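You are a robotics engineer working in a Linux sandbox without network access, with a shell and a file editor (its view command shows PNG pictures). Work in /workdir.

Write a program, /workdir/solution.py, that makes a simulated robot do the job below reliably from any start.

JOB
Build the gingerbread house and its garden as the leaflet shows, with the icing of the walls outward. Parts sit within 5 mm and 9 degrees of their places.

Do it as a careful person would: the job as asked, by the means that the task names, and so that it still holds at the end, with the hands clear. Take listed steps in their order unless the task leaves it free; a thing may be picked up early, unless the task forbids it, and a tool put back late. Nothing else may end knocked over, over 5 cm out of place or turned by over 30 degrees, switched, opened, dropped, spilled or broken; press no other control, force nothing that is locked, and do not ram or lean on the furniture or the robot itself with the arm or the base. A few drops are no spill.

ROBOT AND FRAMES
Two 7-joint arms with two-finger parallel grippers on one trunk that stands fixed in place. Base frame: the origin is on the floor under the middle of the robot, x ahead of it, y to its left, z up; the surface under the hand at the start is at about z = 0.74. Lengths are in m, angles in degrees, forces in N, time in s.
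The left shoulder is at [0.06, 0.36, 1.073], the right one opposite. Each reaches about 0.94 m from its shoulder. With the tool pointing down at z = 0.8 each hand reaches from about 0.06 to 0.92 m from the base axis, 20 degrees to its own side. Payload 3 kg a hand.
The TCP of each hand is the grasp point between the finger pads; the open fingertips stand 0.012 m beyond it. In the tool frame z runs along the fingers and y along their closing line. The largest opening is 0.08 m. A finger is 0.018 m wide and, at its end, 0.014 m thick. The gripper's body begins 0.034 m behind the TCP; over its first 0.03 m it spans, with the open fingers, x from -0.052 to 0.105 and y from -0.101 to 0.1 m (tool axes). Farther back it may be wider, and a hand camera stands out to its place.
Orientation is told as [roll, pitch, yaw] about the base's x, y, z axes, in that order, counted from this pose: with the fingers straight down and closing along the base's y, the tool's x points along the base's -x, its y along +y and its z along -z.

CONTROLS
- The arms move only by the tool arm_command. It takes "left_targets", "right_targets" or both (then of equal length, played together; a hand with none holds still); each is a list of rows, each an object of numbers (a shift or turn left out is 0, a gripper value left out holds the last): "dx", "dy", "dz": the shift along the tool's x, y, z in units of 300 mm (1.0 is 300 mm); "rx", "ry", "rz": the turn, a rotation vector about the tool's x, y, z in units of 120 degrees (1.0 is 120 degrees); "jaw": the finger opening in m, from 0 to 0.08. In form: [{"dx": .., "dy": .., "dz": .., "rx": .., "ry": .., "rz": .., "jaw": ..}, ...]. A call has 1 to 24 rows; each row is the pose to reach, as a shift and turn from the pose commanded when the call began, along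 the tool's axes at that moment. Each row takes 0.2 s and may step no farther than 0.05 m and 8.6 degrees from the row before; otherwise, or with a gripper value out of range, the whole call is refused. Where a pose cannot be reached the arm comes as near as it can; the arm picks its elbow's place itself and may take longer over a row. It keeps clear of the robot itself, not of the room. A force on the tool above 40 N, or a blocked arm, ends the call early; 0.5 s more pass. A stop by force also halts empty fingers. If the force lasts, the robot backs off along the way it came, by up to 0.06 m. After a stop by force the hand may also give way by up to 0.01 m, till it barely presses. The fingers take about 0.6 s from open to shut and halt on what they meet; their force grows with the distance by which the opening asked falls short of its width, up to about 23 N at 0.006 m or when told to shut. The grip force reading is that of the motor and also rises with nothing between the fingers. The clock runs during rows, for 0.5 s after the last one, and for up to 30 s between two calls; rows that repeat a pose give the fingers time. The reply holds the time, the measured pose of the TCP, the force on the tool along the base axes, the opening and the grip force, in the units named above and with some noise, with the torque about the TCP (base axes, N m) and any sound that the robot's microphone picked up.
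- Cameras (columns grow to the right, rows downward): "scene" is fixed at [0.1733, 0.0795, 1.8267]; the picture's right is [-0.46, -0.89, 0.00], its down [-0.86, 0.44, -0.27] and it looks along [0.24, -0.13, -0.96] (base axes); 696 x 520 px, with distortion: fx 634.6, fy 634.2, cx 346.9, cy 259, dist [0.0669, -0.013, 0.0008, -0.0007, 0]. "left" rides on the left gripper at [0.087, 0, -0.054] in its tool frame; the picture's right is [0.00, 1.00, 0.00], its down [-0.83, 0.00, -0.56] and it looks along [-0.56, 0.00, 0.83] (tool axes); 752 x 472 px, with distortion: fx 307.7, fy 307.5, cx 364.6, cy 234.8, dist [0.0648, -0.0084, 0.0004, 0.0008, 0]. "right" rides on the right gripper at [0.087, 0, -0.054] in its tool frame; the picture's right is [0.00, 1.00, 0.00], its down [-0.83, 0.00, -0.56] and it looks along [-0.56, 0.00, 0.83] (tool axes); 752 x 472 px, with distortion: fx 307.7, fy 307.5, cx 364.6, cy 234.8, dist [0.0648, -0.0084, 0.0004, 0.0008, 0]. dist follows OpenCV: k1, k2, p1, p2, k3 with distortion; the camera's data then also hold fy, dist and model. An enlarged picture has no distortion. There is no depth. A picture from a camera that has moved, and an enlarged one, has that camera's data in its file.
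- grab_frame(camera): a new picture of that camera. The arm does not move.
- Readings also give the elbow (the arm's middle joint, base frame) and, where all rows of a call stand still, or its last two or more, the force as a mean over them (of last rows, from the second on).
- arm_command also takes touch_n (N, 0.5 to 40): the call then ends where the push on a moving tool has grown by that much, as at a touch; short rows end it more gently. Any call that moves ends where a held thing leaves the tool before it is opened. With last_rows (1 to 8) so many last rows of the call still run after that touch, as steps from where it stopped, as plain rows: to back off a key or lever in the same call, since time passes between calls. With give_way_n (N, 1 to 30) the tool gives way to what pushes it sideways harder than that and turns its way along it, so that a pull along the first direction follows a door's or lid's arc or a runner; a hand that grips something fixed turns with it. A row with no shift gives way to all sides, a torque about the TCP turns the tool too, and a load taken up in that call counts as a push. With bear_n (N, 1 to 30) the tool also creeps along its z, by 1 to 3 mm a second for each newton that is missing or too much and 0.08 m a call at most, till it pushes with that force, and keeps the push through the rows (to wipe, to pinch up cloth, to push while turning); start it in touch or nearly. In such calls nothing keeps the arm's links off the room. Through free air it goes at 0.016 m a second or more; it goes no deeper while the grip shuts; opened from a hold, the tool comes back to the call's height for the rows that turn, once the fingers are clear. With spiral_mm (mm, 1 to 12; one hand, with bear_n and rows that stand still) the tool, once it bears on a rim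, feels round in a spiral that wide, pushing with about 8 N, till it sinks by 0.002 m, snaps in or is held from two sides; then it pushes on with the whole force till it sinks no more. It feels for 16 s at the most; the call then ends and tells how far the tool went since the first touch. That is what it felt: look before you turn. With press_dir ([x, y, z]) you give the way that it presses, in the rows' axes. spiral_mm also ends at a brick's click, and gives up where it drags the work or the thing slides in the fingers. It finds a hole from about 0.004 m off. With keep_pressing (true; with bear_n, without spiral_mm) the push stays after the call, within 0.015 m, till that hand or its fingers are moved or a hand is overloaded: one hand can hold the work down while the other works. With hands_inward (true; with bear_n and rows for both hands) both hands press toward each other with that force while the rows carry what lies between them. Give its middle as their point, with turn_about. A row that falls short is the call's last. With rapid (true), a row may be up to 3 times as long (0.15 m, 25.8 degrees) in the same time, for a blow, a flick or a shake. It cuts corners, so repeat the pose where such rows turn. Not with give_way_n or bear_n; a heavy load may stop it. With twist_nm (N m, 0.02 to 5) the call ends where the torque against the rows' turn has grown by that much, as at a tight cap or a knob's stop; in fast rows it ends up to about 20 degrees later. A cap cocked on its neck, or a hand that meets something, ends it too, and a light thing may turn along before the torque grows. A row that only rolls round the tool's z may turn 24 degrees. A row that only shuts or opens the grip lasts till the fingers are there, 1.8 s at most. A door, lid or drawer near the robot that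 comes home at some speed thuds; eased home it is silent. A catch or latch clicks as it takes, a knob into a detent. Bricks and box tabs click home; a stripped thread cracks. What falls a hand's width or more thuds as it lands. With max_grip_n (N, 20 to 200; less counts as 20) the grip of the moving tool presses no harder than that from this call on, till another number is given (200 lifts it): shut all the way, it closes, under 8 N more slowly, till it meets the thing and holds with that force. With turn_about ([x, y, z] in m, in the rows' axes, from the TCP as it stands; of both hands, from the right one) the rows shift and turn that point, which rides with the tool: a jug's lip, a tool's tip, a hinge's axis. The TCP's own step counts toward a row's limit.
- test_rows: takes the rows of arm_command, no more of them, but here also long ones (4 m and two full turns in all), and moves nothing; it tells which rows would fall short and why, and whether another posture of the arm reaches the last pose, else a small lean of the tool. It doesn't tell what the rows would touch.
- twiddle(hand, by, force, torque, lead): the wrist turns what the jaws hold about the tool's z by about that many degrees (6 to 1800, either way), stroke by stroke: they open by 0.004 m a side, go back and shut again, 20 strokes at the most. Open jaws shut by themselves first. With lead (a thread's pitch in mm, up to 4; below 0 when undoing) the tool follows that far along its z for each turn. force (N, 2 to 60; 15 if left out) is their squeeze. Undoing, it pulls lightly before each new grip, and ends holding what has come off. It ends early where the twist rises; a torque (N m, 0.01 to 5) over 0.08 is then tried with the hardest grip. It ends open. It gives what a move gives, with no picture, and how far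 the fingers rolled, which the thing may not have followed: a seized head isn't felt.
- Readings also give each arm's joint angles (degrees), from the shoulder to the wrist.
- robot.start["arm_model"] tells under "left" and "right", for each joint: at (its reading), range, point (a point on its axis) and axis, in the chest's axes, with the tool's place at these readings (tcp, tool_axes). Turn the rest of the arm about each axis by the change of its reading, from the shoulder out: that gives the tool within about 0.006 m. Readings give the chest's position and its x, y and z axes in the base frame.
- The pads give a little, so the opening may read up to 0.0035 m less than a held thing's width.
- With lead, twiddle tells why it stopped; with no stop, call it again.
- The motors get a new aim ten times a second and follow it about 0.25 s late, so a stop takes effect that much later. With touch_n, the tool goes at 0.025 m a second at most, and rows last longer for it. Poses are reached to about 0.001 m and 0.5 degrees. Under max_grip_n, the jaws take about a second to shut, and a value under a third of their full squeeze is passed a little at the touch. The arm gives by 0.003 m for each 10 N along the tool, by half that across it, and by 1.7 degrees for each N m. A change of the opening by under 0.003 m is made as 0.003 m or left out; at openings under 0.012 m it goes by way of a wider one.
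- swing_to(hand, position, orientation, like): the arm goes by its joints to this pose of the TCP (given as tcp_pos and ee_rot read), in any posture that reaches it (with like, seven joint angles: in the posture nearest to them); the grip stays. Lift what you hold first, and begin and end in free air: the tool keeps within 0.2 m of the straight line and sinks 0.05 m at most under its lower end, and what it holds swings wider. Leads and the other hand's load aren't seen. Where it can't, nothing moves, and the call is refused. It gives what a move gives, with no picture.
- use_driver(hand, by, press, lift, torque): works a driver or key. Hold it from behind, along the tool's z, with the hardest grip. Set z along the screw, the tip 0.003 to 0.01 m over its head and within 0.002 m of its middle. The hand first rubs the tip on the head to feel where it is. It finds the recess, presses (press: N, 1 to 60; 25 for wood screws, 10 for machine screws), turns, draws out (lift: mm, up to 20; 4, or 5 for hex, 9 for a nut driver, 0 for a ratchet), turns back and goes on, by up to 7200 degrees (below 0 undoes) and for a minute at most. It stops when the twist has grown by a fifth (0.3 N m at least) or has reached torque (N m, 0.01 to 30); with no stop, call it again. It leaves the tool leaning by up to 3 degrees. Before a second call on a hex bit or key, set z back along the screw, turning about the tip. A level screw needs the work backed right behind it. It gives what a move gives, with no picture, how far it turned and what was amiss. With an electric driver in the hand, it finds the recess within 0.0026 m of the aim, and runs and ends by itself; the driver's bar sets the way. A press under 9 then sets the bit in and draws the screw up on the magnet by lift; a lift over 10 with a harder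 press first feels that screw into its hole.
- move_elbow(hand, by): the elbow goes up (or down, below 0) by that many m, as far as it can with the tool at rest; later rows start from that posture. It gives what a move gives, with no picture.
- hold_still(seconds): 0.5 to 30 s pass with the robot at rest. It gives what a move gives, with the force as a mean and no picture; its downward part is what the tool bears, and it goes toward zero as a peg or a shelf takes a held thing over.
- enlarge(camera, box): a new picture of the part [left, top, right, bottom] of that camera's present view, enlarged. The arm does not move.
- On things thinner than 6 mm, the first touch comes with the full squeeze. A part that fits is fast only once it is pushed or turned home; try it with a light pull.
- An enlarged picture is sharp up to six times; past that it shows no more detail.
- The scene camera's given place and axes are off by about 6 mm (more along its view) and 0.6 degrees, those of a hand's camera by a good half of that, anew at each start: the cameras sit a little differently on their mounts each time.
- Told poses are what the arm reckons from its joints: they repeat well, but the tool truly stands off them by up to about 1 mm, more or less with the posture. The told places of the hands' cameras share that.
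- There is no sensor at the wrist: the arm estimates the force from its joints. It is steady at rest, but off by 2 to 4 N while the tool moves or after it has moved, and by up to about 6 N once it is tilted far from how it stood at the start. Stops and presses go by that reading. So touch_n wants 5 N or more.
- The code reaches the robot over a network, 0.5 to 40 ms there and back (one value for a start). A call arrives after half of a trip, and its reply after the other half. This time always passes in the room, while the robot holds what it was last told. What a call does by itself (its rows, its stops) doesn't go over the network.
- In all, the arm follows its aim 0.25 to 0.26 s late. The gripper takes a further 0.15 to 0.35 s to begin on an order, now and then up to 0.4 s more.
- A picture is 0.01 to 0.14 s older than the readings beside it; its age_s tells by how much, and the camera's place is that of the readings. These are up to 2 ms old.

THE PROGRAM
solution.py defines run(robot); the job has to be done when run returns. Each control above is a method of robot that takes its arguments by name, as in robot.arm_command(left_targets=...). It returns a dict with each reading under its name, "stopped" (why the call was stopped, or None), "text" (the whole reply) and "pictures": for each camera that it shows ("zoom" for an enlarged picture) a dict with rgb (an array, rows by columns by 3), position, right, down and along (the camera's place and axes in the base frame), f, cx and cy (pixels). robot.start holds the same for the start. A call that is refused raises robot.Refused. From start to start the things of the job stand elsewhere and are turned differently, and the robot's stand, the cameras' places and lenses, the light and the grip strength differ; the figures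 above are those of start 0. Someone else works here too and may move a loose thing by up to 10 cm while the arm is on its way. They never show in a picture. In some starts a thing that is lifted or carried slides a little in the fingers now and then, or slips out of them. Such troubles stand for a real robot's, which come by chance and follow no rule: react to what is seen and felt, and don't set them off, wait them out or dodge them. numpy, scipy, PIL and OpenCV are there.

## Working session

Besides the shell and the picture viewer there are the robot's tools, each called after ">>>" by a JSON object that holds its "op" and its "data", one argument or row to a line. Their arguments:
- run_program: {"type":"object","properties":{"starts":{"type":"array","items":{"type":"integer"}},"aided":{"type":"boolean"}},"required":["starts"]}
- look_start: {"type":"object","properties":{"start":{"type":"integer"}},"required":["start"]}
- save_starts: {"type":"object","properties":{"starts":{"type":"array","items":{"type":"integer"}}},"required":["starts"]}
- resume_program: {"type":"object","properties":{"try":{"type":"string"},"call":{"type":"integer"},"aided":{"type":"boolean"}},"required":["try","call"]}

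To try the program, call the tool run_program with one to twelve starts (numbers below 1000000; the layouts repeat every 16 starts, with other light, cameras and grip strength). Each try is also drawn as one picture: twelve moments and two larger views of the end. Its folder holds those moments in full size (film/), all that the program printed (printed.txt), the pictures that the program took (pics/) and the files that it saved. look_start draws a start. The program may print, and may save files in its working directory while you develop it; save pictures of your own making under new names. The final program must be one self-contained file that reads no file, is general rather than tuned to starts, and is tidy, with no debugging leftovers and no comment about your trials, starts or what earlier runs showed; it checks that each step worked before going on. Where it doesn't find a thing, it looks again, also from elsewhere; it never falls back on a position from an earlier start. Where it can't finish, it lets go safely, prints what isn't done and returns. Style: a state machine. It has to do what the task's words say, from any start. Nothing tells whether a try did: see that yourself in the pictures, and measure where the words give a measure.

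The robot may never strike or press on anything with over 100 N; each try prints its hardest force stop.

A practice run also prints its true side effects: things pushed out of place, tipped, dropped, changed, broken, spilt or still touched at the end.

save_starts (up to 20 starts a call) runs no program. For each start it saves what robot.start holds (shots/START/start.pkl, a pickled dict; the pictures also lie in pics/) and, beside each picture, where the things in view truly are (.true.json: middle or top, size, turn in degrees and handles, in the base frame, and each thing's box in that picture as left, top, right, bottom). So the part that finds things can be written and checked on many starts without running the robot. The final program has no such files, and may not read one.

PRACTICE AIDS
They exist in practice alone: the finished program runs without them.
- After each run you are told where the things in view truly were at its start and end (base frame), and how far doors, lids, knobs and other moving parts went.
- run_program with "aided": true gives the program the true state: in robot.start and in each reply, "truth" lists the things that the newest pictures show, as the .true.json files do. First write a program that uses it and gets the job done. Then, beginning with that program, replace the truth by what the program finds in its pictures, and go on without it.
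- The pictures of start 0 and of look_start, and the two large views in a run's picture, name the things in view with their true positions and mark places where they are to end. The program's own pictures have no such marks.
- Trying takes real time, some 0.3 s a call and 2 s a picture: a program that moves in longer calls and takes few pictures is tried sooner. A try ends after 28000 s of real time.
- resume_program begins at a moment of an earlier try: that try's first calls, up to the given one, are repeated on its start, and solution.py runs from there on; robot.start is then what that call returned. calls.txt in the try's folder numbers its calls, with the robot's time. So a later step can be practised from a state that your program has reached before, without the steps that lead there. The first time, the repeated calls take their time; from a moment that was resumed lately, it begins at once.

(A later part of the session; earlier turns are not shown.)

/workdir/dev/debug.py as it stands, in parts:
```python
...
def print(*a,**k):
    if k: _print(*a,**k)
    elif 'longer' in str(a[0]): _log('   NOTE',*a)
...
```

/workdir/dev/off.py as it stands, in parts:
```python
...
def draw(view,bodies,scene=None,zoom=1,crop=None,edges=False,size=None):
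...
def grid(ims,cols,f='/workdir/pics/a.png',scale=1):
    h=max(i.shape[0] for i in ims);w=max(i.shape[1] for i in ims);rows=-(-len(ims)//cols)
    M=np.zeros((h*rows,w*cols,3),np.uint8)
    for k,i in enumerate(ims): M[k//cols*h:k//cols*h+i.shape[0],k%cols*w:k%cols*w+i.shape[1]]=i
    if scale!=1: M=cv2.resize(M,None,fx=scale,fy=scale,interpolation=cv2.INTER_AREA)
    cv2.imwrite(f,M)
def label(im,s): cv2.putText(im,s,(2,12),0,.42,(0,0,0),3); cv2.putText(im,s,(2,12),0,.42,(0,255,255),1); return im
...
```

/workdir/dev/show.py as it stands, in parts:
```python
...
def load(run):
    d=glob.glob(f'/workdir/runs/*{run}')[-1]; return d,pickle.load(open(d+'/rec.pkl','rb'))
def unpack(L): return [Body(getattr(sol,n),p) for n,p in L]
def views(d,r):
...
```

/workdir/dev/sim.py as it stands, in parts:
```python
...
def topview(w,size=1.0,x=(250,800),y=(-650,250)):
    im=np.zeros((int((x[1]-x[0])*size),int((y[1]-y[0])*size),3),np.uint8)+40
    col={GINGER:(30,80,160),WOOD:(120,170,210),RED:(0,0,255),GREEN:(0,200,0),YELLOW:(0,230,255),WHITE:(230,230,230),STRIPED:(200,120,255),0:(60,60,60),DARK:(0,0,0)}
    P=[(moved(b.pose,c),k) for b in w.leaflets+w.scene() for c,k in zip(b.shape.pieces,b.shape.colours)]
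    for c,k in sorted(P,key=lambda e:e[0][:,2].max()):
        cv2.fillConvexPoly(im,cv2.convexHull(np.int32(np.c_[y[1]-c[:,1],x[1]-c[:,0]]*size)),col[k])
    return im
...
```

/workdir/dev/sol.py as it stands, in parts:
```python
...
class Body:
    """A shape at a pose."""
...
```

>>> {"op": "run_program", "data": {
  "starts": [64,65,66,67,69,71,72,75,78,79],
  "aided": true
}}

```text
start 64: the program ran to its end; ended at 1603 s after 960 calls; force stops 4, the hardest at 40 N; side effects: none; picture: runs/027_start64/film.png
truly, at the start (base frame, m): iced house base middle [0.47, -0.006, 0.75], turned -88.0 degrees; back gable middle [0.596, 0.32, 0.798], turned -90.0 degrees; front gable middle [0.54, 0.237, 0.798], turned -90.0 degrees; side wall middle [0.486, 0.332, 0.781], turned -90.0 degrees; side wall middle [0.485, 0.226, 0.781], turned -90.0 degrees; lower tree half middle [0.431, 0.333, 0.783], turned -90.0 degrees; gingerbread fence middle [0.376, 0.333, 0.767], turned -90.0 degrees; lower tree half middle [0.43, 0.227, 0.783], turned -90.0 degrees; gingerbread fence middle [0.375, 0.227, 0.767], turned -90.0 degrees; upper tree half middle [0.595, 0.208, 0.782], turned -90.0 degrees; roof panel middle [0.567, -0.263, 0.769], turned -90.0 degrees; candy cane middle [0.429, -0.248, 0.782], turned -90.0 degrees; upper tree half middle [0.541, 0.349, 0.782], turned -90.0 degrees; roof panel middle [0.599, -0.389, 0.769], turned 169.0 degrees; candy cane middle [0.429, -0.384, 0.782], turned -90.0 degrees; sugar stick middle [0.47, -0.175, 0.747], turned 4.0 degrees
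truly, at the end (base frame, m): iced house base middle [0.471, -0.006, 0.75], turned -88.0 degrees; back gable middle [0.547, -0.002, 0.8], turned 92.0 degrees; front gable middle [0.456, -0.006, 0.8], turned -88.0 degrees; side wall middle [0.503, -0.046, 0.783], turned 2.0 degrees; lower tree half middle [0.51, 0.104, 0.785], turned 92.0 degrees; gingerbread fence middle [0.377, 0.089, 0.769], turned -88.0 degrees; lower tree half middle [0.519, -0.111, 0.785], turned -88.0 degrees; gingerbread fence middle [0.385, -0.107, 0.769], turned -88.0 degrees; upper tree half middle [0.518, -0.112, 0.798], turned -178.0 degrees; roof panel middle [0.502, -0.041, 0.844], turned -88.0 degrees; candy cane middle [0.422, -0.083, 0.784], turned -88.0 degrees; upper tree half middle [0.51, 0.104, 0.798], turned -178.0 degrees; roof panel middle [0.499, 0.032, 0.844], turned -88.0 degrees; candy cane middle [0.417, 0.068, 0.784], turned 91.0 degrees; sugar stick middle [0.5, -0.004, 0.861], turned -178.0 degrees; red gumdrop middle [0.419, 0.013, 0.764], turned 0.0 degrees

start 65: the program ran to its end; ended at 1656 s after 939 calls; force stops 0; side effects: none; picture: runs/027_start65/film.png
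truly, at the start (base frame, m): iced house base middle [0.439, 0.036, 0.75], turned -96.0 degrees; back gable middle [0.555, 0.367, 0.798], turned -90.0 degrees; front gable middle [0.5, 0.283, 0.798], turned -90.0 degrees; side wall middle [0.445, 0.378, 0.781], turned -90.0 degrees; side wall middle [0.445, 0.272, 0.781], turned -90.0 degrees; lower tree half middle [0.39, 0.378, 0.783], turned -90.0 degrees; gingerbread fence middle [0.335, 0.378, 0.767], turned -90.0 degrees; lower tree half middle [0.39, 0.272, 0.783], turned -90.0 degrees; gingerbread fence middle [0.335, 0.272, 0.767], turned -90.0 degrees; upper tree half middle [0.555, 0.255, 0.782], turned -90.0 degrees; roof panel middle [0.52, -0.216, 0.769], turned -110.0 degrees; candy cane middle [0.371, -0.204, 0.782], turned -92.0 degrees; upper tree half middle [0.5, 0.395, 0.782], turned -90.0 degrees; roof panel middle [0.505, -0.326, 0.769], turned -92.0 degrees; candy cane middle [0.367, -0.34, 0.782], turned -91.0 degrees; sugar stick middle [0.417, -0.272, 0.765], turned -92.0 degrees
truly, at the end (base frame, m): iced house base middle [0.439, 0.036, 0.75], turned -96.0 degrees; back gable middle [0.515, 0.029, 0.8], turned 84.0 degrees; front gable middle [0.424, 0.038, 0.8], turned -96.0 degrees; side wall middle [0.473, 0.074, 0.783], turned 174.0 degrees; side wall middle [0.465, -0.009, 0.783], turned -6.0 degrees; lower tree half middle [0.494, 0.139, 0.785], turned 84.0 degrees; gingerbread fence middle [0.36, 0.142, 0.769], turned -96.0 degrees; lower tree half middle [0.471, -0.075, 0.785], turned -96.0 degrees; gingerbread fence middle [0.339, -0.053, 0.769], turned -96.0 degrees; upper tree half middle [0.47, -0.075, 0.798], turned 174.0 degrees; roof panel middle [0.473, 0.07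, 0.844], turned -96.0 degrees; candy cane middle [0.395, 0.117, 0.784], turned 83.0 degrees; upper tree half middle [0.493, 0.139, 0.798], turned -6.0 degrees; roof panel middle [0.465, -0.003, 0.844], turned -96.0 degrees; candy cane middle [0.379, -0.034, 0.784], turned -96.0 degrees; sugar stick middle [0.47, 0.033, 0.861], turned -6.0 degrees

start 66: the program ran to its end; ended at 1637 s after 992 calls; force stops 0; side effects: none; picture: runs/027_start66/film.png
truly, at the start (base frame, m): iced house base middle [0.565, -0.07, 0.75], turned -90.0 degrees; back gable middle [0.667, 0.257, 0.798], turned -92.0 degrees; front gable middle [0.609, 0.175, 0.798], turned -92.0 degrees; side wall middle [0.557, 0.271, 0.781], turned -92.0 degrees; side wall middle [0.554, 0.166, 0.781], turned -92.0 degrees; lower tree half middle [0.502, 0.273, 0.783], turned -92.0 degrees; gingerbread fence middle [0.447, 0.275, 0.767], turned -92.0 degrees; lower tree half middle [0.499, 0.167, 0.783], turned -92.0 degrees; gingerbread fence middle [0.444, 0.169, 0.767], turned -92.0 degrees; upper tree half middle [0.663, 0.145, 0.782], turned -92.0 degrees; roof panel middle [0.61, -0.32, 0.769], turned -91.0 degrees; candy cane middle [0.472, -0.303, 0.782], turned -91.0 degrees; upper tree half middle [0.612, 0.287, 0.782], turned -92.0 degrees; roof panel middle [0.608, -0.424, 0.769], turned -91.0 degrees; candy cane middle [0.469, -0.439, 0.782], turned -91.0 degrees; sugar stick middle [0.519, -0.37, 0.765], turned -91.0 degrees
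truly, at the end (base frame, m): iced house base middle [0.565, -0.07, 0.75], turned -90.0 degrees; back gable middle [0.641, -0.07, 0.8], turned 90.0 degrees; front gable middle [0.549, -0.07, 0.8], turned -90.0 degrees; side wall middle [0.594, -0.112, 0.783], turned 0.0 degrees; lower tree half middle [0.609, 0.038, 0.785], turned -90.0 degrees; gingerbread fence middle [0.475, 0.028, 0.769], turned -90.0 degrees; lower tree half middle [0.609, -0.178, 0.785], turned -90.0 degrees; gingerbread fence middle [0.475, -0.167, 0.769], turned -90.0 degrees; upper tree half middle [0.608, -0.177, 0.798], turned 180.0 degrees; roof panel middle [0.594, -0.033, 0.844], turned -90.0 degrees; candy cane middle [0.513, -0.146, 0.784], turned -90.0 degrees; upper tree half middle [0.608, 0.039, 0.798], turned 180.0 degrees; roof panel middle [0.594, -0.107, 0.844], turned -90.0 degrees; candy cane middle [0.513, 0.006, 0.784], turned 90.0 degrees; sugar stick middle [0.596, -0.07, 0.861], turned 180.0 degrees; red gumdrop middle [0.476, -0.091, 0.764], turned 72.0 degrees

start 67: the program ran to its end; ended at 1483 s after 866 calls; force stops 0; side effects: none; picture: runs/027_start67/film.png
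truly, at the start (base frame, m): iced house base middle [0.483, -0.002, 0.75], turned -90.0 degrees; back gable middle [0.555, 0.317, 0.798], turned -90.0 degrees; front gable middle [0.5, 0.233, 0.798], turned -90.0 degrees; side wall middle [0.445, 0.328, 0.781], turned -90.0 degrees; side wall middle [0.445, 0.222, 0.781], turned -90.0 degrees; lower tree half middle [0.39, 0.328, 0.783], turned -90.0 degrees; gingerbread fence middle [0.335, 0.328, 0.767], turned -90.0 degrees; lower tree half middle [0.39, 0.222, 0.783], turned -90.0 degrees; gingerbread fence middle [0.335, 0.222, 0.767], turned -90.0 degrees; upper tree half middle [0.555, 0.205, 0.782], turned -90.0 degrees; roof panel middle [0.529, -0.273, 0.769], turned -92.0 degrees; candy cane middle [0.392, -0.255, 0.782], turned -92.0 degrees; upper tree half middle [0.5, 0.345, 0.782], turned -90.0 degrees; roof panel middle [0.565, -0.396, 0.769], turned -95.0 degrees; candy cane middle [0.388, -0.39, 0.782], turned -91.0 degrees; sugar stick middle [0.438, -0.322, 0.765], turned -92.0 degrees
truly, at the end (base frame, m): iced house base middle [0.483, -0.002, 0.75], turned -89.0 degrees; back gable middle [0.559, -0.002, 0.8], turned 90.0 degrees; front gable middle [0.467, -0.002, 0.8], turned -90.0 degrees; side wall middle [0.513, 0.04, 0.783], turned -179.0 degrees; side wall middle [0.513, -0.044, 0.783], turned 0.0 degrees; lower tree half middle [0.526, 0.106, 0.785], turned 90.0 degrees; gingerbread fence middle [0.392, 0.095, 0.769], turned -89.0 degrees; lower tree half middle [0.527, -0.109, 0.785], turned -89.0 degrees; gingerbread fence middle [0.393, -0.101, 0.769], turned -90.0 degrees; upper tree half middle [0.526, -0.109, 0.798], turned -179.0 degrees; roof panel middle [0.513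, -0.039, 0.844], turned -90.0 degrees; candy cane middle [0.432, -0.079, 0.784], turned -88.0 degrees; upper tree half middle [0.525, 0.106, 0.798], turned -179.0 degrees; roof panel middle [0.511, 0.035, 0.844], turned -90.0 degrees; candy cane middle [0.43, 0.073, 0.784], turned 90.0 degrees; sugar stick middle [0.513, -0.002, 0.861], turned -180.0 degrees

start 69: the program ran to its end; ended at 1519 s after 854 calls; force stops 1, the hardest at 40 N; side effects: none; picture: runs/027_start69/film.png
truly, at the start (base frame, m): iced house base middle [0.42, 0.025, 0.75], turned 178.0 degrees; back gable middle [0.552, 0.348, 0.798], turned -97.0 degrees; front gable middle [0.487, 0.272, 0.798], turned -97.0 degrees; side wall middle [0.445, 0.373, 0.781], turned -97.0 degrees; side wall middle [0.431, 0.268, 0.781], turned -97.0 degrees; lower tree half middle [0.39, 0.38, 0.783], turned -97.0 degrees; gingerbread fence middle [0.336, 0.388, 0.767], turned -97.0 degrees; lower tree half middle [0.376, 0.275, 0.783], turned -97.0 degrees; gingerbread fence middle [0.322, 0.282, 0.767], turned -97.0 degrees; upper tree half middle [0.538, 0.237, 0.782], turned -97.0 degrees; roof panel middle [0.535, -0.164, 0.769], turned -85.0 degrees; candy cane middle [0.379, -0.199, 0.782], turned -90.0 degrees; upper tree half middle [0.501, 0.383, 0.782], turned -97.0 degrees; roof panel middle [0.54, -0.317, 0.769], turned 28.0 degrees; candy cane middle [0.379, -0.335, 0.782], turned -90.0 degrees; sugar stick middle [0.316, -0.112, 0.747], turned -31.0 degrees
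truly, at the end (base frame, m): iced house base middle [0.42, 0.025, 0.75], turned 178.0 degrees; back gable middle [0.418, -0.051, 0.8], turned -2.0 degrees; front gable middle [0.421, 0.041, 0.8], turned 178.0 degrees; side wall middle [0.377, -0.003, 0.783], turned -92.0 degrees; lower tree half middle [0.527, -0.023, 0.785], turned -2.0 degrees; gingerbread fence middle [0.522, 0.111, 0.769], turned 178.0 degrees; lower tree half middle [0.311, -0.015, 0.785], turned 178.0 degrees; gingerbread fence middle [0.325, 0.119, 0.769], turned 178.0 degrees; upper tree half middle [0.31, -0.014, 0.798], turned -92.0 degrees; roof panel middle [0.456, -0.006, 0.844], turned 178.0 degrees; candy cane middle [0.497, 0.074, 0.784], turned -3.0 degrees; upper tree half middle [0.526, -0.023, 0.798], turned -92.0 degrees; roof panel middle [0.383, -0.004, 0.844], turned 178.0 degrees; candy cane middle [0.346, 0.081, 0.784], turned 173.0 degrees; sugar stick middle [0.419, -0.004, 0.861], turned -92.0 degrees; red gumdrop middle [0.443, 0.077, 0.764], turned -53.0 degrees

start 71: the program ran to its end; ended at 1642 s after 946 calls; force stops 0; side effects: none; picture: runs/027_start71/film.png
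truly, at the start (base frame, m): iced house base middle [0.471, -0.118, 0.75], turned -89.0 degrees; back gable middle [0.55, 0.206, 0.798], turned -94.0 degrees; front gable middle [0.488, 0.126, 0.798], turned -94.0 degrees; side wall middle [0.441, 0.225, 0.781], turned -94.0 degrees; side wall middle [0.433, 0.119, 0.781], turned -94.0 degrees; lower tree half middle [0.386, 0.229, 0.783], turned -94.0 degrees; gingerbread fence middle [0.331, 0.234, 0.767], turned -94.0 degrees; lower tree half middle [0.378, 0.124, 0.783], turned -94.0 degrees; gingerbread fence middle [0.323, 0.128, 0.767], turned -94.0 degrees; upper tree half middle [0.541, 0.094, 0.782], turned -94.0 degrees; roof panel middle [0.514, -0.376, 0.769], turned -92.0 degrees; candy cane middle [0.376, -0.357, 0.782], turned -92.0 degrees; upper tree half middle [0.497, 0.238, 0.782], turned -94.0 degrees; roof panel middle [0.586, -0.504, 0.768], turned -116.0 degrees; candy cane middle [0.372, -0.493, 0.782], turned -92.0 degrees; sugar stick middle [0.422, -0.425, 0.765], turned -92.0 degrees
truly, at the end (base frame, m): iced house base middle [0.471, -0.118, 0.75], turned -89.0 degrees; back gable middle [0.547, -0.117, 0.8], turned 90.0 degrees; front gable middle [0.454, -0.117, 0.8], turned -90.0 degrees; side wall middle [0.5, -0.075, 0.783], turned -179.0 degrees; side wall middle [0.5, -0.159, 0.783], turned 1.0 degrees; lower tree half middle [0.513, -0.009, 0.785], turned 90.0 degrees; gingerbread fence middle [0.38, -0.02, 0.769], turned -89.0 degrees; lower tree half middle [0.515, -0.225, 0.785], turned -89.0 degrees; gingerbread fence middle [0.381, -0.216, 0.769], turned -89.0 degrees; upper tree half middle [0.514, -0.225, 0.798], turned -179.0 degrees; roof panel middle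 [0.501, -0.154, 0.844], turned -90.0 degrees; candy cane middle [0.419, -0.194, 0.784], turned -90.0 degrees; upper tree half middle [0.512, -0.009, 0.798], turned -179.0 degrees; roof panel middle [0.5, -0.08, 0.844], turned -90.0 degrees; candy cane middle [0.418, -0.043, 0.784], turned 90.0 degrees; sugar stick middle [0.499, -0.117, 0.861], turned -180.0 degrees

start 72: the program ran to its end; ended at 1675 s after 1014 calls; force stops 0; side effects: none; picture: runs/027_start72/film.png
truly, at the start (base frame, m): iced house base middle [0.577, 0.043, 0.75], turned 18.0 degrees; back gable middle [0.698, 0.363, 0.798], turned -90.0 degrees; front gable middle [0.642, 0.279, 0.798], turned -90.0 degrees; side wall middle [0.588, 0.375, 0.781], turned -90.0 degrees; side wall middle [0.587, 0.269, 0.781], turned -90.0 degrees; lower tree half middle [0.533, 0.375, 0.783], turned -90.0 degrees; gingerbread fence middle [0.478, 0.375, 0.767], turned -90.0 degrees; lower tree half middle [0.532, 0.269, 0.783], turned -90.0 degrees; gingerbread fence middle [0.477, 0.269, 0.767], turned -90.0 degrees; upper tree half middle [0.697, 0.251, 0.782], turned -90.0 degrees; roof panel middle [0.669, -0.215, 0.769], turned -90.0 degrees; candy cane middle [0.531, -0.201, 0.782], turned -90.0 degrees; upper tree half middle [0.643, 0.391, 0.782], turned -90.0 degrees; roof panel middle [0.676, -0.335, 0.769], turned 25.0 degrees; candy cane middle [0.531, -0.337, 0.782], turned -90.0 degrees; sugar stick middle [0.596, -0.131, 0.747], turned -1.0 degrees
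truly, at the end (base frame, m): iced house base middle [0.577, 0.043, 0.75], turned 18.0 degrees; back gable middle [0.554, 0.115, 0.8], turned -162.0 degrees; front gable middle [0.582, 0.027, 0.8], turned 18.0 degrees; side wall middle [0.608, 0.083, 0.783], turned 108.0 degrees; lower tree half middle [0.461, 0.052, 0.785], turned -162.0 degrees; gingerbread fence middle [0.698, -0.013, 0.769], turned 18.0 degrees; lower tree half middle [0.666, 0.117, 0.785], turned 18.0 degrees; gingerbread fence middle [0.489, 0.253, 0.762], turned -41.0 degrees; upper tree half middle [0.666, 0.116, 0.798], turned -72.0 degrees; roof panel middle [0.603, 0.081, 0.844], turned 18.0 degrees; candy cane middle [0.52, -0.03, 0.784], turned -162.0 degrees; upper tree half middle [0.46, 0.051, 0.798], turned -72.0 degrees; roof panel middle [0.533, 0.059, 0.844], turned -162.0 degrees; candy cane middle [0.665, 0.016, 0.784], turned 16.0 degrees; sugar stick middle [0.568, 0.071, 0.861], turned -72.0 degrees; red gumdrop middle [0.572, -0.013, 0.764], turned -160.0 degrees

start 75: the program ran to its end; ended at 1874 s after 1107 calls; force stops 1, the hardest at 40 N; side effects: house lolly broken; picture: runs/027_start75/film.png
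truly, at the start (base frame, m): iced house base middle [0.567, -0.053, 0.75], turned 91.0 degrees; back gable middle [0.655, 0.267, 0.798], turned -90.0 degrees; front gable middle [0.6, 0.183, 0.798], turned -90.0 degrees; side wall middle [0.545, 0.278, 0.781], turned -90.0 degrees; side wall middle [0.545, 0.172, 0.781], turned -90.0 degrees; lower tree half middle [0.49, 0.278, 0.783], turned -90.0 degrees; gingerbread fence middle [0.435, 0.278, 0.767], turned -90.0 degrees; lower tree half middle [0.49, 0.172, 0.783], turned -90.0 degrees; gingerbread fence middle [0.435, 0.172, 0.767], turned -90.0 degrees; upper tree half middle [0.655, 0.155, 0.782], turned -90.0 degrees; roof panel middle [0.624, -0.291, 0.769], turned 144.0 degrees; candy cane middle [0.476, -0.306, 0.782], turned -92.0 degrees; upper tree half middle [0.6, 0.295, 0.782], turned -90.0 degrees; roof panel middle [0.611, -0.428, 0.769], turned -91.0 degrees; candy cane middle [0.473, -0.442, 0.782], turned -91.0 degrees; sugar stick middle [0.522, -0.374, 0.765], turned -91.0 degrees
truly, at the end (base frame, m): iced house base middle [0.567, -0.053, 0.75], turned 91.0 degrees; back gable middle [0.491, -0.054, 0.8], turned -89.0 degrees; front gable middle [0.583, -0.052, 0.8], turned 91.0 degrees; side wall middle [0.538, -0.095, 0.783], turned 1.0 degrees; lower tree half middle [0.526, -0.161, 0.785], turned -89.0 degrees; gingerbread fence middle [0.658, -0.149, 0.769], turned 91.0 degrees; lower tree half middle [0.522, 0.055, 0.785], turned -89.0 degrees; gingerbread fence middle [0.656, 0.046, 0.769], turned 91.0 degrees; upper tree half middle [0.522, 0.055, 0.798], turned -179.0 degrees; roof panel middle [0.539, -0.09, 0.844], turned 91.0 degrees; candy cane middle [0.62, -0.128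, 0.784], turned -88.0 degrees; upper tree half middle [0.526, -0.161, 0.798], turned -179.0 degrees; roof panel middle [0.536, -0.016, 0.844], turned -89.0 degrees; candy cane middle [0.618, 0.024, 0.784], turned 91.0 degrees; sugar stick middle [0.538, -0.053, 0.861], turned 1.0 degrees; red gumdrop middle [0.657, -0.031, 0.764], turned -105.0 degrees

start 78: the program ran to its end; ended at 1389 s after 779 calls; force stops 0; side effects: none; picture: runs/027_start78/film.png
truly, at the start (base frame, m): iced house base middle [0.478, -0.104, 0.75], turned -88.0 degrees; back gable middle [0.555, 0.217, 0.798], turned -90.0 degrees; front gable middle [0.5, 0.133, 0.798], turned -90.0 degrees; side wall middle [0.445, 0.228, 0.781], turned -90.0 degrees; side wall middle [0.445, 0.122, 0.781], turned -90.0 degrees; lower tree half middle [0.39, 0.228, 0.783], turned -90.0 degrees; gingerbread fence middle [0.335, 0.228, 0.767], turned -90.0 degrees; lower tree half middle [0.39, 0.122, 0.783], turned -90.0 degrees; gingerbread fence middle [0.335, 0.122, 0.767], turned -90.0 degrees; upper tree half middle [0.555, 0.105, 0.782], turned -90.0 degrees; roof panel middle [0.491, -0.369, 0.769], turned -89.0 degrees; candy cane middle [0.353, -0.357, 0.782], turned -89.0 degrees; upper tree half middle [0.5, 0.245, 0.782], turned -90.0 degrees; roof panel middle [0.577, -0.481, 0.767], turned -97.0 degrees; candy cane middle [0.355, -0.493, 0.782], turned -89.0 degrees; sugar stick middle [0.402, -0.423, 0.765], turned -89.0 degrees
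truly, at the end (base frame, m): iced house base middle [0.478, -0.104, 0.75], turned -88.0 degrees; back gable middle [0.554, -0.102, 0.8], turned 92.0 degrees; front gable middle [0.462, -0.105, 0.8], turned -88.0 degrees; side wall middle [0.509, -0.146, 0.783], turned 2.0 degrees; lower tree half middle [0.519, 0.005, 0.785], turned 92.0 degrees; gingerbread fence middle [0.385, -0.009, 0.769], turned -88.0 degrees; lower tree half middle [0.524, -0.211, 0.785], turned -88.0 degrees; gingerbread fence middle [0.391, -0.205, 0.769], turned -88.0 degrees; upper tree half middle [0.523, -0.21, 0.798], turned -178.0 degrees; roof panel middle [0.508, -0.14, 0.844], turned -88.0 degrees; candy cane middle [0.428, -0.182, 0.784], turned -89.0 degrees; upper tree half middle [0.518, 0.005, 0.798], turned -178.0 degrees; roof panel middle [0.507, -0.067, 0.844], turned -88.0 degrees; candy cane middle [0.424, -0.03, 0.784], turned 91.0 degrees; sugar stick middle [0.508, -0.104, 0.861], turned -178.0 degrees; red gumdrop middle [0.389, -0.127, 0.764], turned -122.0 degrees

start 79: the program ran to its end; ended at 1340 s after 767 calls; force stops 0; side effects: none; picture: runs/027_start79/film.png
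truly, at the start (base frame, m): iced house base middle [0.533, 0.035, 0.75], turned -95.0 degrees; back gable middle [0.599, 0.363, 0.798], turned -92.0 degrees; front gable middle [0.542, 0.281, 0.798], turned -92.0 degrees; side wall middle [0.489, 0.377, 0.781], turned -92.0 degrees; side wall middle [0.486, 0.271, 0.781], turned -92.0 degrees; lower tree half middle [0.434, 0.379, 0.783], turned -92.0 degrees; gingerbread fence middle [0.379, 0.38, 0.767], turned -92.0 degrees; lower tree half middle [0.431, 0.273, 0.783], turned -92.0 degrees; gingerbread fence middle [0.376, 0.274, 0.767], turned -92.0 degrees; upper tree half middle [0.596, 0.251, 0.782], turned -92.0 degrees; roof panel middle [0.571, -0.234, 0.769], turned -95.0 degrees; candy cane middle [0.434, -0.207, 0.782], turned -95.0 degrees; upper tree half middle [0.545, 0.393, 0.782], turned -92.0 degrees; roof panel middle [0.561, -0.338, 0.769], turned -95.0 degrees; candy cane middle [0.422, -0.343, 0.782], turned -95.0 degrees; sugar stick middle [0.476, -0.278, 0.765], turned -95.0 degrees
truly, at the end (base frame, m): iced house base middle [0.533, 0.035, 0.75], turned -95.0 degrees; back gable middle [0.609, 0.029, 0.8], turned 85.0 degrees; front gable middle [0.517, 0.036, 0.8], turned -95.0 degrees; side wall middle [0.567, 0.074, 0.783], turned 175.0 degrees; lower tree half middle [0.586, 0.138, 0.785], turned 85.0 degrees; gingerbread fence middle [0.451, 0.14, 0.769], turned -95.0 degrees; lower tree half middle [0.568, -0.076, 0.785], turned -95.0 degrees; gingerbread fence middle [0.435, -0.055, 0.769], turned -95.0 degrees; upper tree half middle [0.567, -0.077, 0.798], turned 175.0 degrees; roof panel middle [0.565, 0.069, 0.844], turned -94.0 degrees; candy cane middle [0.475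, -0.036, 0.784], turned -95.0 degrees; upper tree half middle [0.586, 0.138, 0.798], turned -5.0 degrees; roof panel middle [0.56, -0.004, 0.844], turned -94.0 degrees; candy cane middle [0.487, 0.114, 0.784], turned 84.0 degrees; sugar stick middle [0.563, 0.032, 0.861], turned -4.0 degrees; red gumdrop middle [0.442, 0.021, 0.764], turned 135.0 degrees
```

```bash
cd /workdir; python dev/sum.py 027 | cut -c1-420
```

```text
== 027_start64
5@206: r1.4 #148appr=0.00 #149refi=0.05 SEARCH@231 r1.4  [0.6 0.3]s0.3
6@270: DRAG@279 stop(DR286) stop(DR287 arm_command row 5 (right hand): the force on the tool passed its limit at 40 N (the readin) DRAG@295 stop(DR302 arm_command row 11 (right hand): the force on the tool passed its limit at 40 N (the readi) DRAG@310 stop(DR316) stop(DR317 arm_command row 7 (right hand): the force on the tool passed its limit at 40 N (the readin) DRAG@325 stop(DR331) stop(DR332 arm_command row 5 (ri
11@483: r1.7 MEASURE@506[ 0.5 -0.1 -1. -0.2 -0.1 -0.1] [VERI: does not sit in its place] l1.8 MEASURE@565[ 0.9 -0.1 -0.9 -0.3 -0.9 0.5] [VERI: does not sit in its place]
16@790: l3.4 [SEAT: has turned in the fingers] MEASURE@821[-0. -0.1 -0.9 -0.8 1.2 0. ]  [0.8 0.2]s0.7
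END calls 960 cpu 241
== 027_start65
6@229: r5.1 detour(lollipop) MEASURE@257[-0.1 0.4 -1.3 -0.4 0.2 -0.6] r6.3  [0.3 0.7]s0.7
14@575: l4.9 detour(red gumdrop) r3.2 detour(red gumdrop) [PLAN: no grip would bring to its place] [PLAN: no grip would bring to its place] [PLAN: no grip would bring to its place] [PLAN: no grip would bring to its place] cpu25.7 r8.9 detour(red gumdrop) r6.2  [3.7 4.4]s-0.0
17@791: cpu37.2 r6.4 detour(red gumdrop) REF812 r4.1 MEASURE@841[-0.1 0.1 -0.6 -0.1 -2.7 -0.9]  [0.6 0.1]s-0.2
END calls 939 cpu 305
== 027_start66
7@250: r0.9 stop(SE267) stop(SE268) [SEAT: was held up 14 mm over its place] MEASURE@272[ 0.6 0.9 -13.8 0.4 -0.2 -0.8]  [1. 0.7]s0.2
11@381: SEARCH@398 #295fit_=0.00 #296fit_=0.00 SEARCH@424 #312fit_=0.00 #313fit_=0.00 SEARCH@456 #326fit_=0.00 #327fit_=0.00 SEARCH@482 #338fit_=0.00 #339fit_=0.00 r4.0 detour(lollipop) r5.5 MEASURE@542[-0.1 -0.1 -0.8 0.6 0.1 -0.1]  [0.5 0.9]s0.5
15@716: r6.9 detour(green gumdrop) r6.7  [1.1 0.1]s-0.0
16@773: cpu34.7 r5.7 detour(green gumdrop) r3.1  [0.9 0. ]s-0.2
18@862: l3.0 [CARR: the right hand was held up] stop(SE881) stop(SE882) [SEAT: was held up 12 mm over its place] MEASURE@886[ 0.8 0.4 0.3 0.8 -0.5 0.5] stop(SE907) stop(SE908) [SEAT: was held up 9 mm over its place] MEASURE@912[ 0.8 -0. -0.3 0.6 0. -0.2]  [0.4 0.4]s0.9
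END calls 992 cpu 254
== 027_start67
11@355: l4.1 detour(lollipop) r3.8 detour(lollipop) r7.7 #267appr=0.27 r7.8 detour(lollipop in hole) MEASURE@447[ 0.1 1.1 -0.2 0.9 0.3 0.1] l2.9 MEASURE@499[ 0.3 0.1 -1.5 0.5 -1.2 0.2]  [0.3 0.6]s-0.1
18@762: l2.9 stop(SE778) stop(SE779) [SEAT: was held up 9 mm over its place] MEASURE@783[ 0.9 0.4 -2.3 0.5 -1.8 0.4]  [0.2 0.9]s-0.0
END calls 866 cpu 214
== 027_start69
6@234: DRAG@242 stop(DR249) stop(DR250 arm_command row 4 (right hand): the force on the tool passed its limit at 40 N (the readin) DRAG@258 stop(DR265) r7.9  [0.6 0.2]s0.1
11@410: DRAG@419 [DRAG: no grip would do] DRAG@426 [DRAG: no grip would do] DRAG@434 [DRAG: no grip would do] DRAG@441 [DRAG: no grip would do] DRAG@449 [DRAG: no grip would do] DRAG@456 [DRAG: no grip would do] DRAG@464 [DRAG: no grip would do] SKIPPED
13@516: r3.7 stop(CA538 swing_to stopped (right hand): the held thing left the tool; the commanded pose is now the) [CARR: the right arm was stopped: stopped (right hand): the held thing left the tool; the commanded pose is n] SEARCH@541 #327fit_=0.00 #328fit_=0.00 #329fit_=0.07 DRAG@558 [DRAG: no grip would do] r9.4 MEASURE@584[ 1.1 -0.5 0. -0.9 -2.1 2.2] [VERI: does not sit in its place]
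14@633: r6.2 stop(CA653 arm_command row 4 (right hand): the held thing left the tool; the commanded pose is now th) [CARR: the right hand was held up] SEARCH@656 l6.6  [1.2 0.1]s0.5
END calls 854 cpu 284
== 027_start71
1@83: l1.1 MEASURE@97[-0.6 0.4 1.2 0.1 0.8 -0.6]  [0.4 1.2]s0.1
6@253: r5.0 detour(lollipop) r5.4  [0.7 0.2]s0.1
14@584: l7.1 MEASURE@611[ 2.7 -0.1 -0.3 -0.5 -10.1 -0.1] [VERI: does not sit in its place]
15@659: r7.8 detour(green gumdrop) r7.3  [1.6 0.1]s-0.0
16@720: cpu26.1 r11.1 detour(green gumdrop) r3.8  [1.2 0.1]s0.6
17@775: DRAG@784 stop(DR790) r5.3 detour(red gumdrop) r11.9 detour(red gumdrop) r4.1 stop(SE869)  [0.8 0.1]s0.3
END calls 946 cpu 269
== 027_start72
2@109: l0.8 stop(CA119 arm_command row 4 (left hand): the held thing left the tool; the commanded pose is now the) [CARR: the left hand was held up] SEARCH@122 #89fit_=0.49 l2.3  [0.4 0.3]s-0.7
5@219: r2.4 stop(CA235 swing_to stopped (right hand): the held thing left the tool; the commanded pose is now the) [CARR: the right arm was stopped: stopped (right hand): the held thing left the tool; the commanded pose is n] SEARCH@239 #159refi=0.04 r2.5  [0.3 0.4]s0.6
11@416: r2.7 MEASURE@437[-0. 0.2 0.5 0. 0.3 -0.3] stop(SE455) [VERI: does not sit in its place] r2.8 MEASURE@493[ 0.4 -0.3 0.3 0.2 -0.2 -0.8]  [0.5 1.1]s0.3
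15@656: r6.1 stop(SE679) stop(SE680) [SEAT: was held up 8 mm over its place] MEASURE@684[ 1.2 0.3 0.2 0.3 -3. -0.3] stop(SE701) [SEAT: was held up 3 mm over its place] [ALIG: the base was not seen in its place] MEASURE@731 [MEAS: the base was not seen in its place] MEASURE@759[ 1.9 0.4 -0.6 0.2 -2.8 -0.4] [ALIG: the base was not seen in its place]  [0.7 0.2]s-0.1
17@833: DRAG@839 [DRAG: no grip would do] DRAG@848 [DRAG: no grip would do] DRAG@857 [DRAG: no grip would do] DRAG@864 [DRAG: no grip would do] DRAG@870 [DRAG: no grip would do] DRAG@876 [DRAG: no grip would do] DRAG@886 [DRAG: no grip would do] SKIPPED
18@889: l3.7 stop(CA900 arm_command row 4 (left hand): the held thing left the tool; the commanded pose is now the) [CARR: the left hand was held up] SEARCH@903 #596fit_=0.09 #597fit_=0.00 #598fit_=0.00 l5.5  [0.9 0.5]s0.0
19@935: DRAG@943 [DRAG: no grip would do] DRAG@954 [DRAG: no grip would do] DRAG@965 [DRAG: no grip would do] DRAG@976 [DRAG: no grip would do] DRAG@987 [DRAG: no grip would do] DRAG@998 [DRAG: no grip would do] DRAG@1009 [DRAG: no grip would do] SKIPPED
END calls 1014 cpu 287
== 027_start75
11@362: r4.4 detour(lollipop) #262appr=0.00 #263refi=0.00 SEARCH@391 #274fit_=0.00 #275fit_=0.00 DRAG@408 #279refi=0.00 SEARCH@433 #288fit_=0.40 #293fit_=0.00 #294fit_=0.00 DRAG@458 stop(DR466 arm_command row 6 (right hand): the force on the tool passed its limit at 40 N (the readin) r12.5 detour(lollipop) r8.9 detour(lollipop) r9.7 detour(lollipop) r6.2 MEASURE@569[-1.6 0.6 -0. -0.7 -1.9 -2.2] [VERI: does not sit in
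15@869: r3.7 detour(green gumdrop) r10.1 detour(green gumdrop) r7.3  [0.8 0. ]s-0.0
16@955: r10.0 detour(green gumdrop) r3.3  [0.6 0.2]s0.6
END calls 1107 cpu 302
== 027_start78
4@180: SEARCH@180 r1.1  [0.4 0.5]s-0.3
11@379: DRAG@389 [DRAG: no grip would do] DRAG@399 [DRAG: no grip would do] DRAG@409 [DRAG: no grip would do] DRAG@419 [DRAG: no grip would do] DRAG@429 [DRAG: no grip would do] DRAG@439 [DRAG: no grip would do] DRAG@449 [DRAG: no grip would do] SKIPPED
17@665: cpu47.4 r6.3 detour(red gumdrop) r4.9  [0.2 0. ]s0.1
END calls 779 cpu 287
== 027_start79
11@355: DRAG@362 [DRAG: no grip would do] DRAG@369 [DRAG: no grip would do] r13.6 detour(lollipop) stop(PI383) [PICK: the right hand was held up] DRAG@392 [DRAG: no grip would do] DRAG@401 [DRAG: no grip would do] l14.3 detour(lollipop) stop(PI420) [PICK: the left hand was held up] SEARCH@440 #274fit_=0.00 #275fit_=0.00 DRAG@457 [DRAG: no grip would do] SKIPPED
13@510: #320fit_=0.47 r2.0 MEASURE@533[-3.6 -0.5 -1.5 -0.5 1.8 0.8]  [1.4 2.2]s-0.3
17@659: cpu41.7 r7.9 detour(red gumdrop) r3.6  [1.7 4.3]s0.0
END calls 767 cpu 255
```

```bash
cd /workdir; sed -n '/^6 CHOOSE/,/^6 PICK/p' runs/027_start64/log.txt | grep -v "rivals\|cpu" | sed 's/(the readings are from after the stop); the commanded pose is now the measured one//; s/the force on the tool changed by as much as was asked; the commanded pose now lies on the row.s line, as far along as the tool got/touch/' | cut -c1-200 | head -40; cd dev; cat > t20.py <<'E'
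"""top views of the believed scene at recorded fits: RUN idx ..."""
from show import *
from sim import topview
class W:
    leaflets=[]
    def __init__(s,L): s.L=L
    def scene(s): return s.L
ims=[]
for a in sys.argv[1:]:
    if 'start' in a: d,R=load(a); continue
    r=R['rec'][int(a)]; L=unpack(r['scene'])+[Body(getattr(sol,r['name']),r['pose'])]; c=L[-1].centre
    ims.append(label(topview(W(L),1.3,(c[0]-150,c[0]+150),(c[1]-150,c[1]+150))[...,::-1].copy(),d[-2:]+' #'+a))
    for v in views(d,r)[:2]: ims.append(label(cv2.resize(draw(v,[L[-1]],L[:-1],crop=L[-1],size=390),(390,390)),f"q{r['q']:.2f}"))
grid(ims,3 if len(ims)<7 else 3)
E
grep -n "def draw" -A22 off.py; grep -n "def grid" -A8 off.py
```

```text
6 CHOOSE call 270 clock 432
6 STUDY call 270 clock 432
   #175 refine STICK v[274, 279] q=0.87/0.74 s197 d=[  0.2   0.1   0.6 179.9  -0.1  -0. ] T [ 0.1 -0.5  0.1] 120
6 PLAN call 279 clock 448
6 DRAG call 279 clock 448
   #176 approach STICK v[284] q=0.74/0.74 s84 d=[ 0.3 -0.6 -0.4  0.3  0.2  0. ] T [-0.2 -1.2  0.4] 120
   STOP 286 arm_command row 11 (right hand): touch [array([-2.6,  1.3,  0.6]), array([ 1.7, -2. ,  1. ])]
   STOP 287 arm_command row 5 (right hand): the force on the tool passed its limit at 40 N  [array([-2.2,  1. ,  0.4]), array([ 0.6, -1.5,  0.6])]
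6 STUDY call 288 clock 476
   #177 refine STICK v[291, 295] q=0.94/0.90 s217 d=[-0.3 -1.3  1.2 -0.1  0.1 -0. ] T [ 0.6 -1.1 -0.2] 120
6 PLAN call 295 clock 486
6 DRAG call 295 clock 486
   #178 approach STICK v[299] q=0.77/0.77 s88 d=[ 0.3  0.2 -0.4 -0.1 -0.2  0. ] T [ 0.2 -1.   0.1] 120
   STOP 302 arm_command row 11 (right hand): the force on the tool passed its limit at 40 N  [array([-2.2,  0.8, -0.3]), array([ 0.1, -2.2,  2.7])]
6 STUDY call 303 clock 512
   #179 refine STICK v[306, 310] q=0.93/0.87 s214 d=[  0.1   0.1   2.3 180.    0.   -0. ] T [ 0.3 -1.  -0.1] 120
6 PLAN call 310 clock 521
6 DRAG call 310 clock 521
   #180 approach STICK v[314] q=0.74/0.74 s76 d=[ 0.4  0.4  0.3  0.2 -0.1 -0. ] T [ 0.  -1.3  0.3] 120
   STOP 316 arm_command row 12 (right hand): touch [array([-1.5,  0.5,  0.3]), array([ 1.4, -1.4,  3.1])]
   STOP 317 arm_command row 7 (right hand): the force on the tool passed its limit at 40 N  [array([-2.,  1.,  0.]), array([ 1.5, -1.4,  3.4])]
6 STUDY call 318 clock 544
   #181 refine STICK v[321, 325] q=0.92/0.85 s212 d=[-0.1 -1.1 -4.4 -0.1  0.1 -0. ] T [ 0.5 -0.8 -0.2] 120
6 PLAN call 325 clock 554
6 DRAG call 325 clock 554
   #182 approach STICK v[329] q=0.79/0.79 s87 d=[ 0.3  0.2  0.5 -0.2  0.2 -0. ] T [-0.  -1.1  0.2] 120
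   STOP 331 arm_command row 11 (right hand): touch [array([-0.3, -0.3, -0.9]), array([ 0.4, -1.2,  1.6])]
   STOP 332 arm_command row 5 (right hand): the force on the tool passed its limit at 40 N  [array([ 0. , -0.2, -0.9]), array([-0.2, -1.1,  4.4])]
6 STUDY call 333 clock 578
   #183 refine STICK v[336, 340] q=0.88/0.78 s203 d=[  0.4  -0.1  -8.8 179.9  -0.   -0.2] T [ 0.2 -0.7  0.2] 120
6 PLAN call 340 clock 587
6 DRAG call 340 clock 587
   #184 approach STICK v[345] q=0.78/0.78 s76 d=[ 0.2 -0.9 -0.5  0.2  0.1  0. ] T [-0.3 -1.7  0.4] 120
   STOP 347 arm_command row 12 (right hand): touch [array([-1.1,  0.9, -0.4]), array([ 1.6, -2.1,  1.3])]
6 STUDY call 349 clock 614
   #185 refine STICK v[352, 355] q=0.96/0.92 s206 d=[   0.1   -0.7    0.6 -179.9   -0.     0.3] T [-0.1 -0.8  0.3] 120
6 PLAN call 355 clock 623
   sugar stick right cost 6.3 w 14 hold [  9.   0.  40. 180. -90.   0.] gap 7 tool [ 605.9 -161.3  755.8   -0.    -0.1    4.2]
6 PICK call 355 clock 623
12:def draw(view,bodies,scene=None,zoom=1,crop=None,edges=False,size=None):
13-    im=np.clip(view.rgb,0,255).astype(np.uint8)[...,::-1].copy(); o=np.zeros(2)
14-    if crop is not None:
15-        c,ins=view.project(crop.centre[None]); r=1.35*crop.shape.radius*view.focus[0]/norm(crop.centre-view.origin)+6
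16-        if size: zoom=size/(2*r)
17-        o=c[0]-r; n=size or int(2*r*zoom)
18-        im=cv2.warpAffine(im,np.array([[zoom,0,-o[0]*zoom],[0,zoom,-o[1]*zoom]],float),(n,n),flags=cv2.INTER_CUBIC)
19-    elif zoom!=1: im=cv2.warpAffine(im,np.array([[zoom,0,0],[0,zoom,0]],float),(int(im.shape[1]*zoom),int(im.shape[0]*zoom)),flags=cv2.INTER_CUBIC)
20-    for b in bodies:
21-        sc=[x for x in (scene if scene is not None else bodies) if x is not b and x.shape is not b.shape or norm(x.centre-b.centre)>12]
22-        pts=view.outline(b,sc)[1]
23-        for u in view.project(pts)[0]: cv2.circle(im,tuple(((u-o)*zoom*8).astype(int)),6,(255,255,0),-1,cv2.LINE_AA,3)
24-        if edges and (e:=view.edges(b,sc,2)):
25-            for u in view.project(e.seen)[0]: cv2.circle(im,tuple(((u-o)*zoom*8).astype(int)),6,(255,0,255),-1,cv2.LINE_AA,3)
26-    return im
27-def grid(ims,cols,f='/workdir/pics/a.png',scale=1):
28-    h=max(i.shape[0] for i in ims);w=max(i.shape[1] for i in ims);rows=-(-len(ims)//cols)
29-    M=np.zeros((h*rows,w*cols,3),np.uint8)
30-    for k,i in enumerate(ims): M[k//cols*h:k//cols*h+i.shape[0],k%cols*w:k%cols*w+i.shape[1]]=i
31-    if scale!=1: M=cv2.resize(M,None,fx=scale,fy=scale,interpolation=cv2.INTER_AREA)
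32-    cv2.imwrite(f,M)
33-def label(im,s): cv2.putText(im,s,(2,12),0,.42,(0,0,0),3); cv2.putText(im,s,(2,12),0,.42,(0,255,255),1); return im
34-def py(T): return np.r_[T[:3,3],Rotation.from_matrix(T[:3,:3]).as_euler('xyz',degrees=True)]
27:def grid(ims,cols,f='/workdir/pics/a.png',scale=1):
28-    h=max(i.shape[0] for i in ims);w=max(i.shape[1] for i in ims);rows=-(-len(ims)//cols)
29-    M=np.zeros((h*rows,w*cols,3),np.uint8)
30-    for k,i in enumerate(ims): M[k//cols*h:k//cols*h+i.shape[0],k%cols*w:k%cols*w+i.shape[1]]=i
31-    if scale!=1: M=cv2.resize(M,None,fx=scale,fy=scale,interpolation=cv2.INTER_AREA)
32-    cv2.imwrite(f,M)
33-def label(im,s): cv2.putText(im,s,(2,12),0,.42,(0,0,0),3); cv2.putText(im,s,(2,12),0,.42,(0,255,255),1); return im
34-def py(T): return np.r_[T[:3,3],Rotation.from_matrix(T[:3,:3]).as_euler('xyz',degrees=True)]
```

```bash
cd /workdir; cat > solution.py <<'E'
import numpy as np
def run(robot):
    def go(tag,rows,**k):
        r=robot.arm_command(right_targets=rows,**k)
        print(tag,np.round(np.array(r['right_tcp_pos'])*1000,1),np.round(r['right_wrist_force'],1),r['right_grip_width'],r['right_gripper_force'],(r['stopped'] or '')[:60]); return r
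    print(robot.start['right_tcp_pos'],robot.start['right_ee_rot'])
    go('open',[{'jaw':0.012}]*3)
    go('down6',[{'dz':(k+1)*1.5/300} for k in range(4)])
    for k in range(4): r=go('down',[{'dz':1.1/300}]*3)
    for k in range(5): go('side',[{'dy':(j+1)*1/300} for j in range(3)])
    go('fast',[{'dy':(j+1)*5/300} for j in range(8)])
    go('back',[{'dy':-(j+1)*5/300} for j in range(11)])
    go('up',[{'dz':-5/300}]*2)
    go('shut',[{'jaw':0.0}]*3)
    for k in range(5): r=go('down',[{'dz':1.05/300}]*3)
    for k in range(4): go('side',[{'dy':(j+1)*1/300} for j in range(3)])
    go('fast',[{'dy':(j+1)*5/300} for j in range(8)])
    go('up',[{'dz':-40/300}]*2)
    robot.grab_frame(camera='right')
E
```

```text
(no output)
```

>>> {"op": "resume_program", "data": {
  "try": "027_start64",
  "call": 285
}}

```text
start 64: the program ran to its end; ended at 502 s after 27 calls; force stops 1, the hardest at 40 N; side effects: none; picture: runs/028_start64/film.png
truly, at the start (base frame, m): iced house base middle [0.47, -0.006, 0.75], turned -88.0 degrees; back gable middle [0.596, 0.32, 0.798], turned -90.0 degrees; front gable middle [0.54, 0.237, 0.798], turned -90.0 degrees; side wall middle [0.486, 0.332, 0.781], turned -90.0 degrees; side wall middle [0.485, 0.226, 0.781], turned -90.0 degrees; lower tree half middle [0.431, 0.333, 0.783], turned -90.0 degrees; gingerbread fence middle [0.376, 0.333, 0.767], turned -90.0 degrees; lower tree half middle [0.43, 0.227, 0.783], turned -90.0 degrees; gingerbread fence middle [0.375, 0.227, 0.767], turned -90.0 degrees; upper tree half middle [0.595, 0.208, 0.782], turned -90.0 degrees; roof panel middle [0.567, -0.263, 0.769], turned -90.0 degrees; candy cane middle [0.429, -0.248, 0.782], turned -90.0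 degrees; upper tree half middle [0.541, 0.349, 0.782], turned -90.0 degrees; roof panel middle [0.599, -0.389, 0.769], turned 169.0 degrees; candy cane middle [0.429, -0.384, 0.782], turned -90.0 degrees; sugar stick middle [0.47, -0.175, 0.747], turned 4.0 degrees
truly, at the end (base frame, m): iced house base middle [0.47, -0.006, 0.75], turned -88.0 degrees; back gable middle [0.546, -0.002, 0.8], turned 92.0 degrees; front gable middle [0.455, -0.007, 0.8], turned -87.0 degrees; side wall middle [0.499, 0.037, 0.783], turned -177.0 degrees; side wall middle [0.502, -0.046, 0.783], turned 2.0 degrees; lower tree half middle [0.431, 0.333, 0.783], turned -90.0 degrees; gingerbread fence middle [0.376, 0.333, 0.767], turned -90.0 degrees; lower tree half middle [0.43, 0.227, 0.783], turned -90.0 degrees; gingerbread fence middle [0.375, 0.227, 0.767], turned -90.0 degrees; upper tree half middle [0.595, 0.208, 0.782], turned -90.0 degrees; roof panel middle [0.502, -0.041, 0.844], turned -87.0 degrees; candy cane middle [0.427, -0.252, 0.782], turned -89.0 degrees; upper tree half middle [0.541, 0.349, 0.782], turned -90.0 degrees; roof panel middle [0.498, 0.032, 0.844], turned -87.0 degrees; sugar stick middle [0.397, -0.191, 0.747], turned 4.0 degrees; red gumdrop middle [0.397, -0.286, 0.768], turned -146.0 degrees
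[0.4694, -0.1734, 0.7734] [0.0, 0.1, 105.0]
open [ 469.6 -174.3  773.6] [-0.6 -0.6  3. ] 0.0122 0.0 
down6 [ 469.9 -174.4  767.2] [ 0.3 -1.   0.9] 0.0122 0.1 
down [ 469.9 -174.5  766.1] [ 0.4 -1.   1.6] 0.0122 0.0 
down [ 470.  -174.5  765.7] [ 0.1 -2.   3.8] 0.0122 0.1 
down [ 470.  -174.5  765.7] [-1.2 -2.6  7.6] 0.0122 0.1 
down [ 470.  -174.4  765.7] [-2.2 -2.9 10.2] 0.0122 0.2 
side [ 468.  -174.9  765.8] [2.2 0.4 9.2] 0.0115 0.0 
side [ 465.4 -175.   765.8] [ 3.  -0.3  9. ] 0.0115 0.0 
side [ 462.5 -175.7  766. ] [2.3 0.6 9.6] 0.0115 0.0 
side [ 459.4 -176.7  765.8] [ 4.1 -0.7  9.7] 0.0118 0.1 
side [ 456.8 -177.1  766. ] [ 3.6 -0.5  9.7] 0.0115 0.1 
fast [ 417.3 -187.9  766. ] [ 4.3  0.3 10.1] 0.0118 0.1 
back [ 435.1 -182.5  765.9] [ 0.9 -0.1  2. ] 0.0122 0.1 stopped in row 6 (right hand): the force on the tool passed 
up [ 435.3 -183.1  770.3] [-0.1 -1.6  2.5] 0.0122 0.1 
shut [ 435.7 -183.1  770.8] [0.4 0.9 1.2] 0.001 0.1 
down [ 435.7 -183.1  769.8] [0.5 0.7 1. ] 0.001 0.0 
down [ 435.5 -182.7  768.8] [0.9 0.6 1.1] 0.001 0.0 
down [ 435.6 -182.9  767.5] [ 0.4 -0.7  0.8] 0.001 0.0 
down [ 435.6 -182.8  766.5] [ 1.2 -0.8  0.1] 0.001 0.1 
down [ 435.7 -182.7  765.9] [ 2.1 -2.5  4.3] 0.001 0.0 
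side [ 433.3 -183.2  766. ] [ 2.6 -0.4  5.7] 0.0006 0.2 
side [ 430.7 -183.7  765.9] [ 2.6 -0.2  4.6] 0.0006 0.1 
side [ 426.8 -184.5  765.8] [ 1.8 -0.8  3.7] 0.0006 0.0 
side [ 424.4 -185.1  765.7] [3.5 0.5 4.5] 0.0006 0.1 
fast [ 385.4 -195.5  765.9] [2.9 0.4 4. ] 0.0006 0.0 
up [ 384.9 -197.   804.7] [0.  0.8 2.7] 0.001 0.0
```

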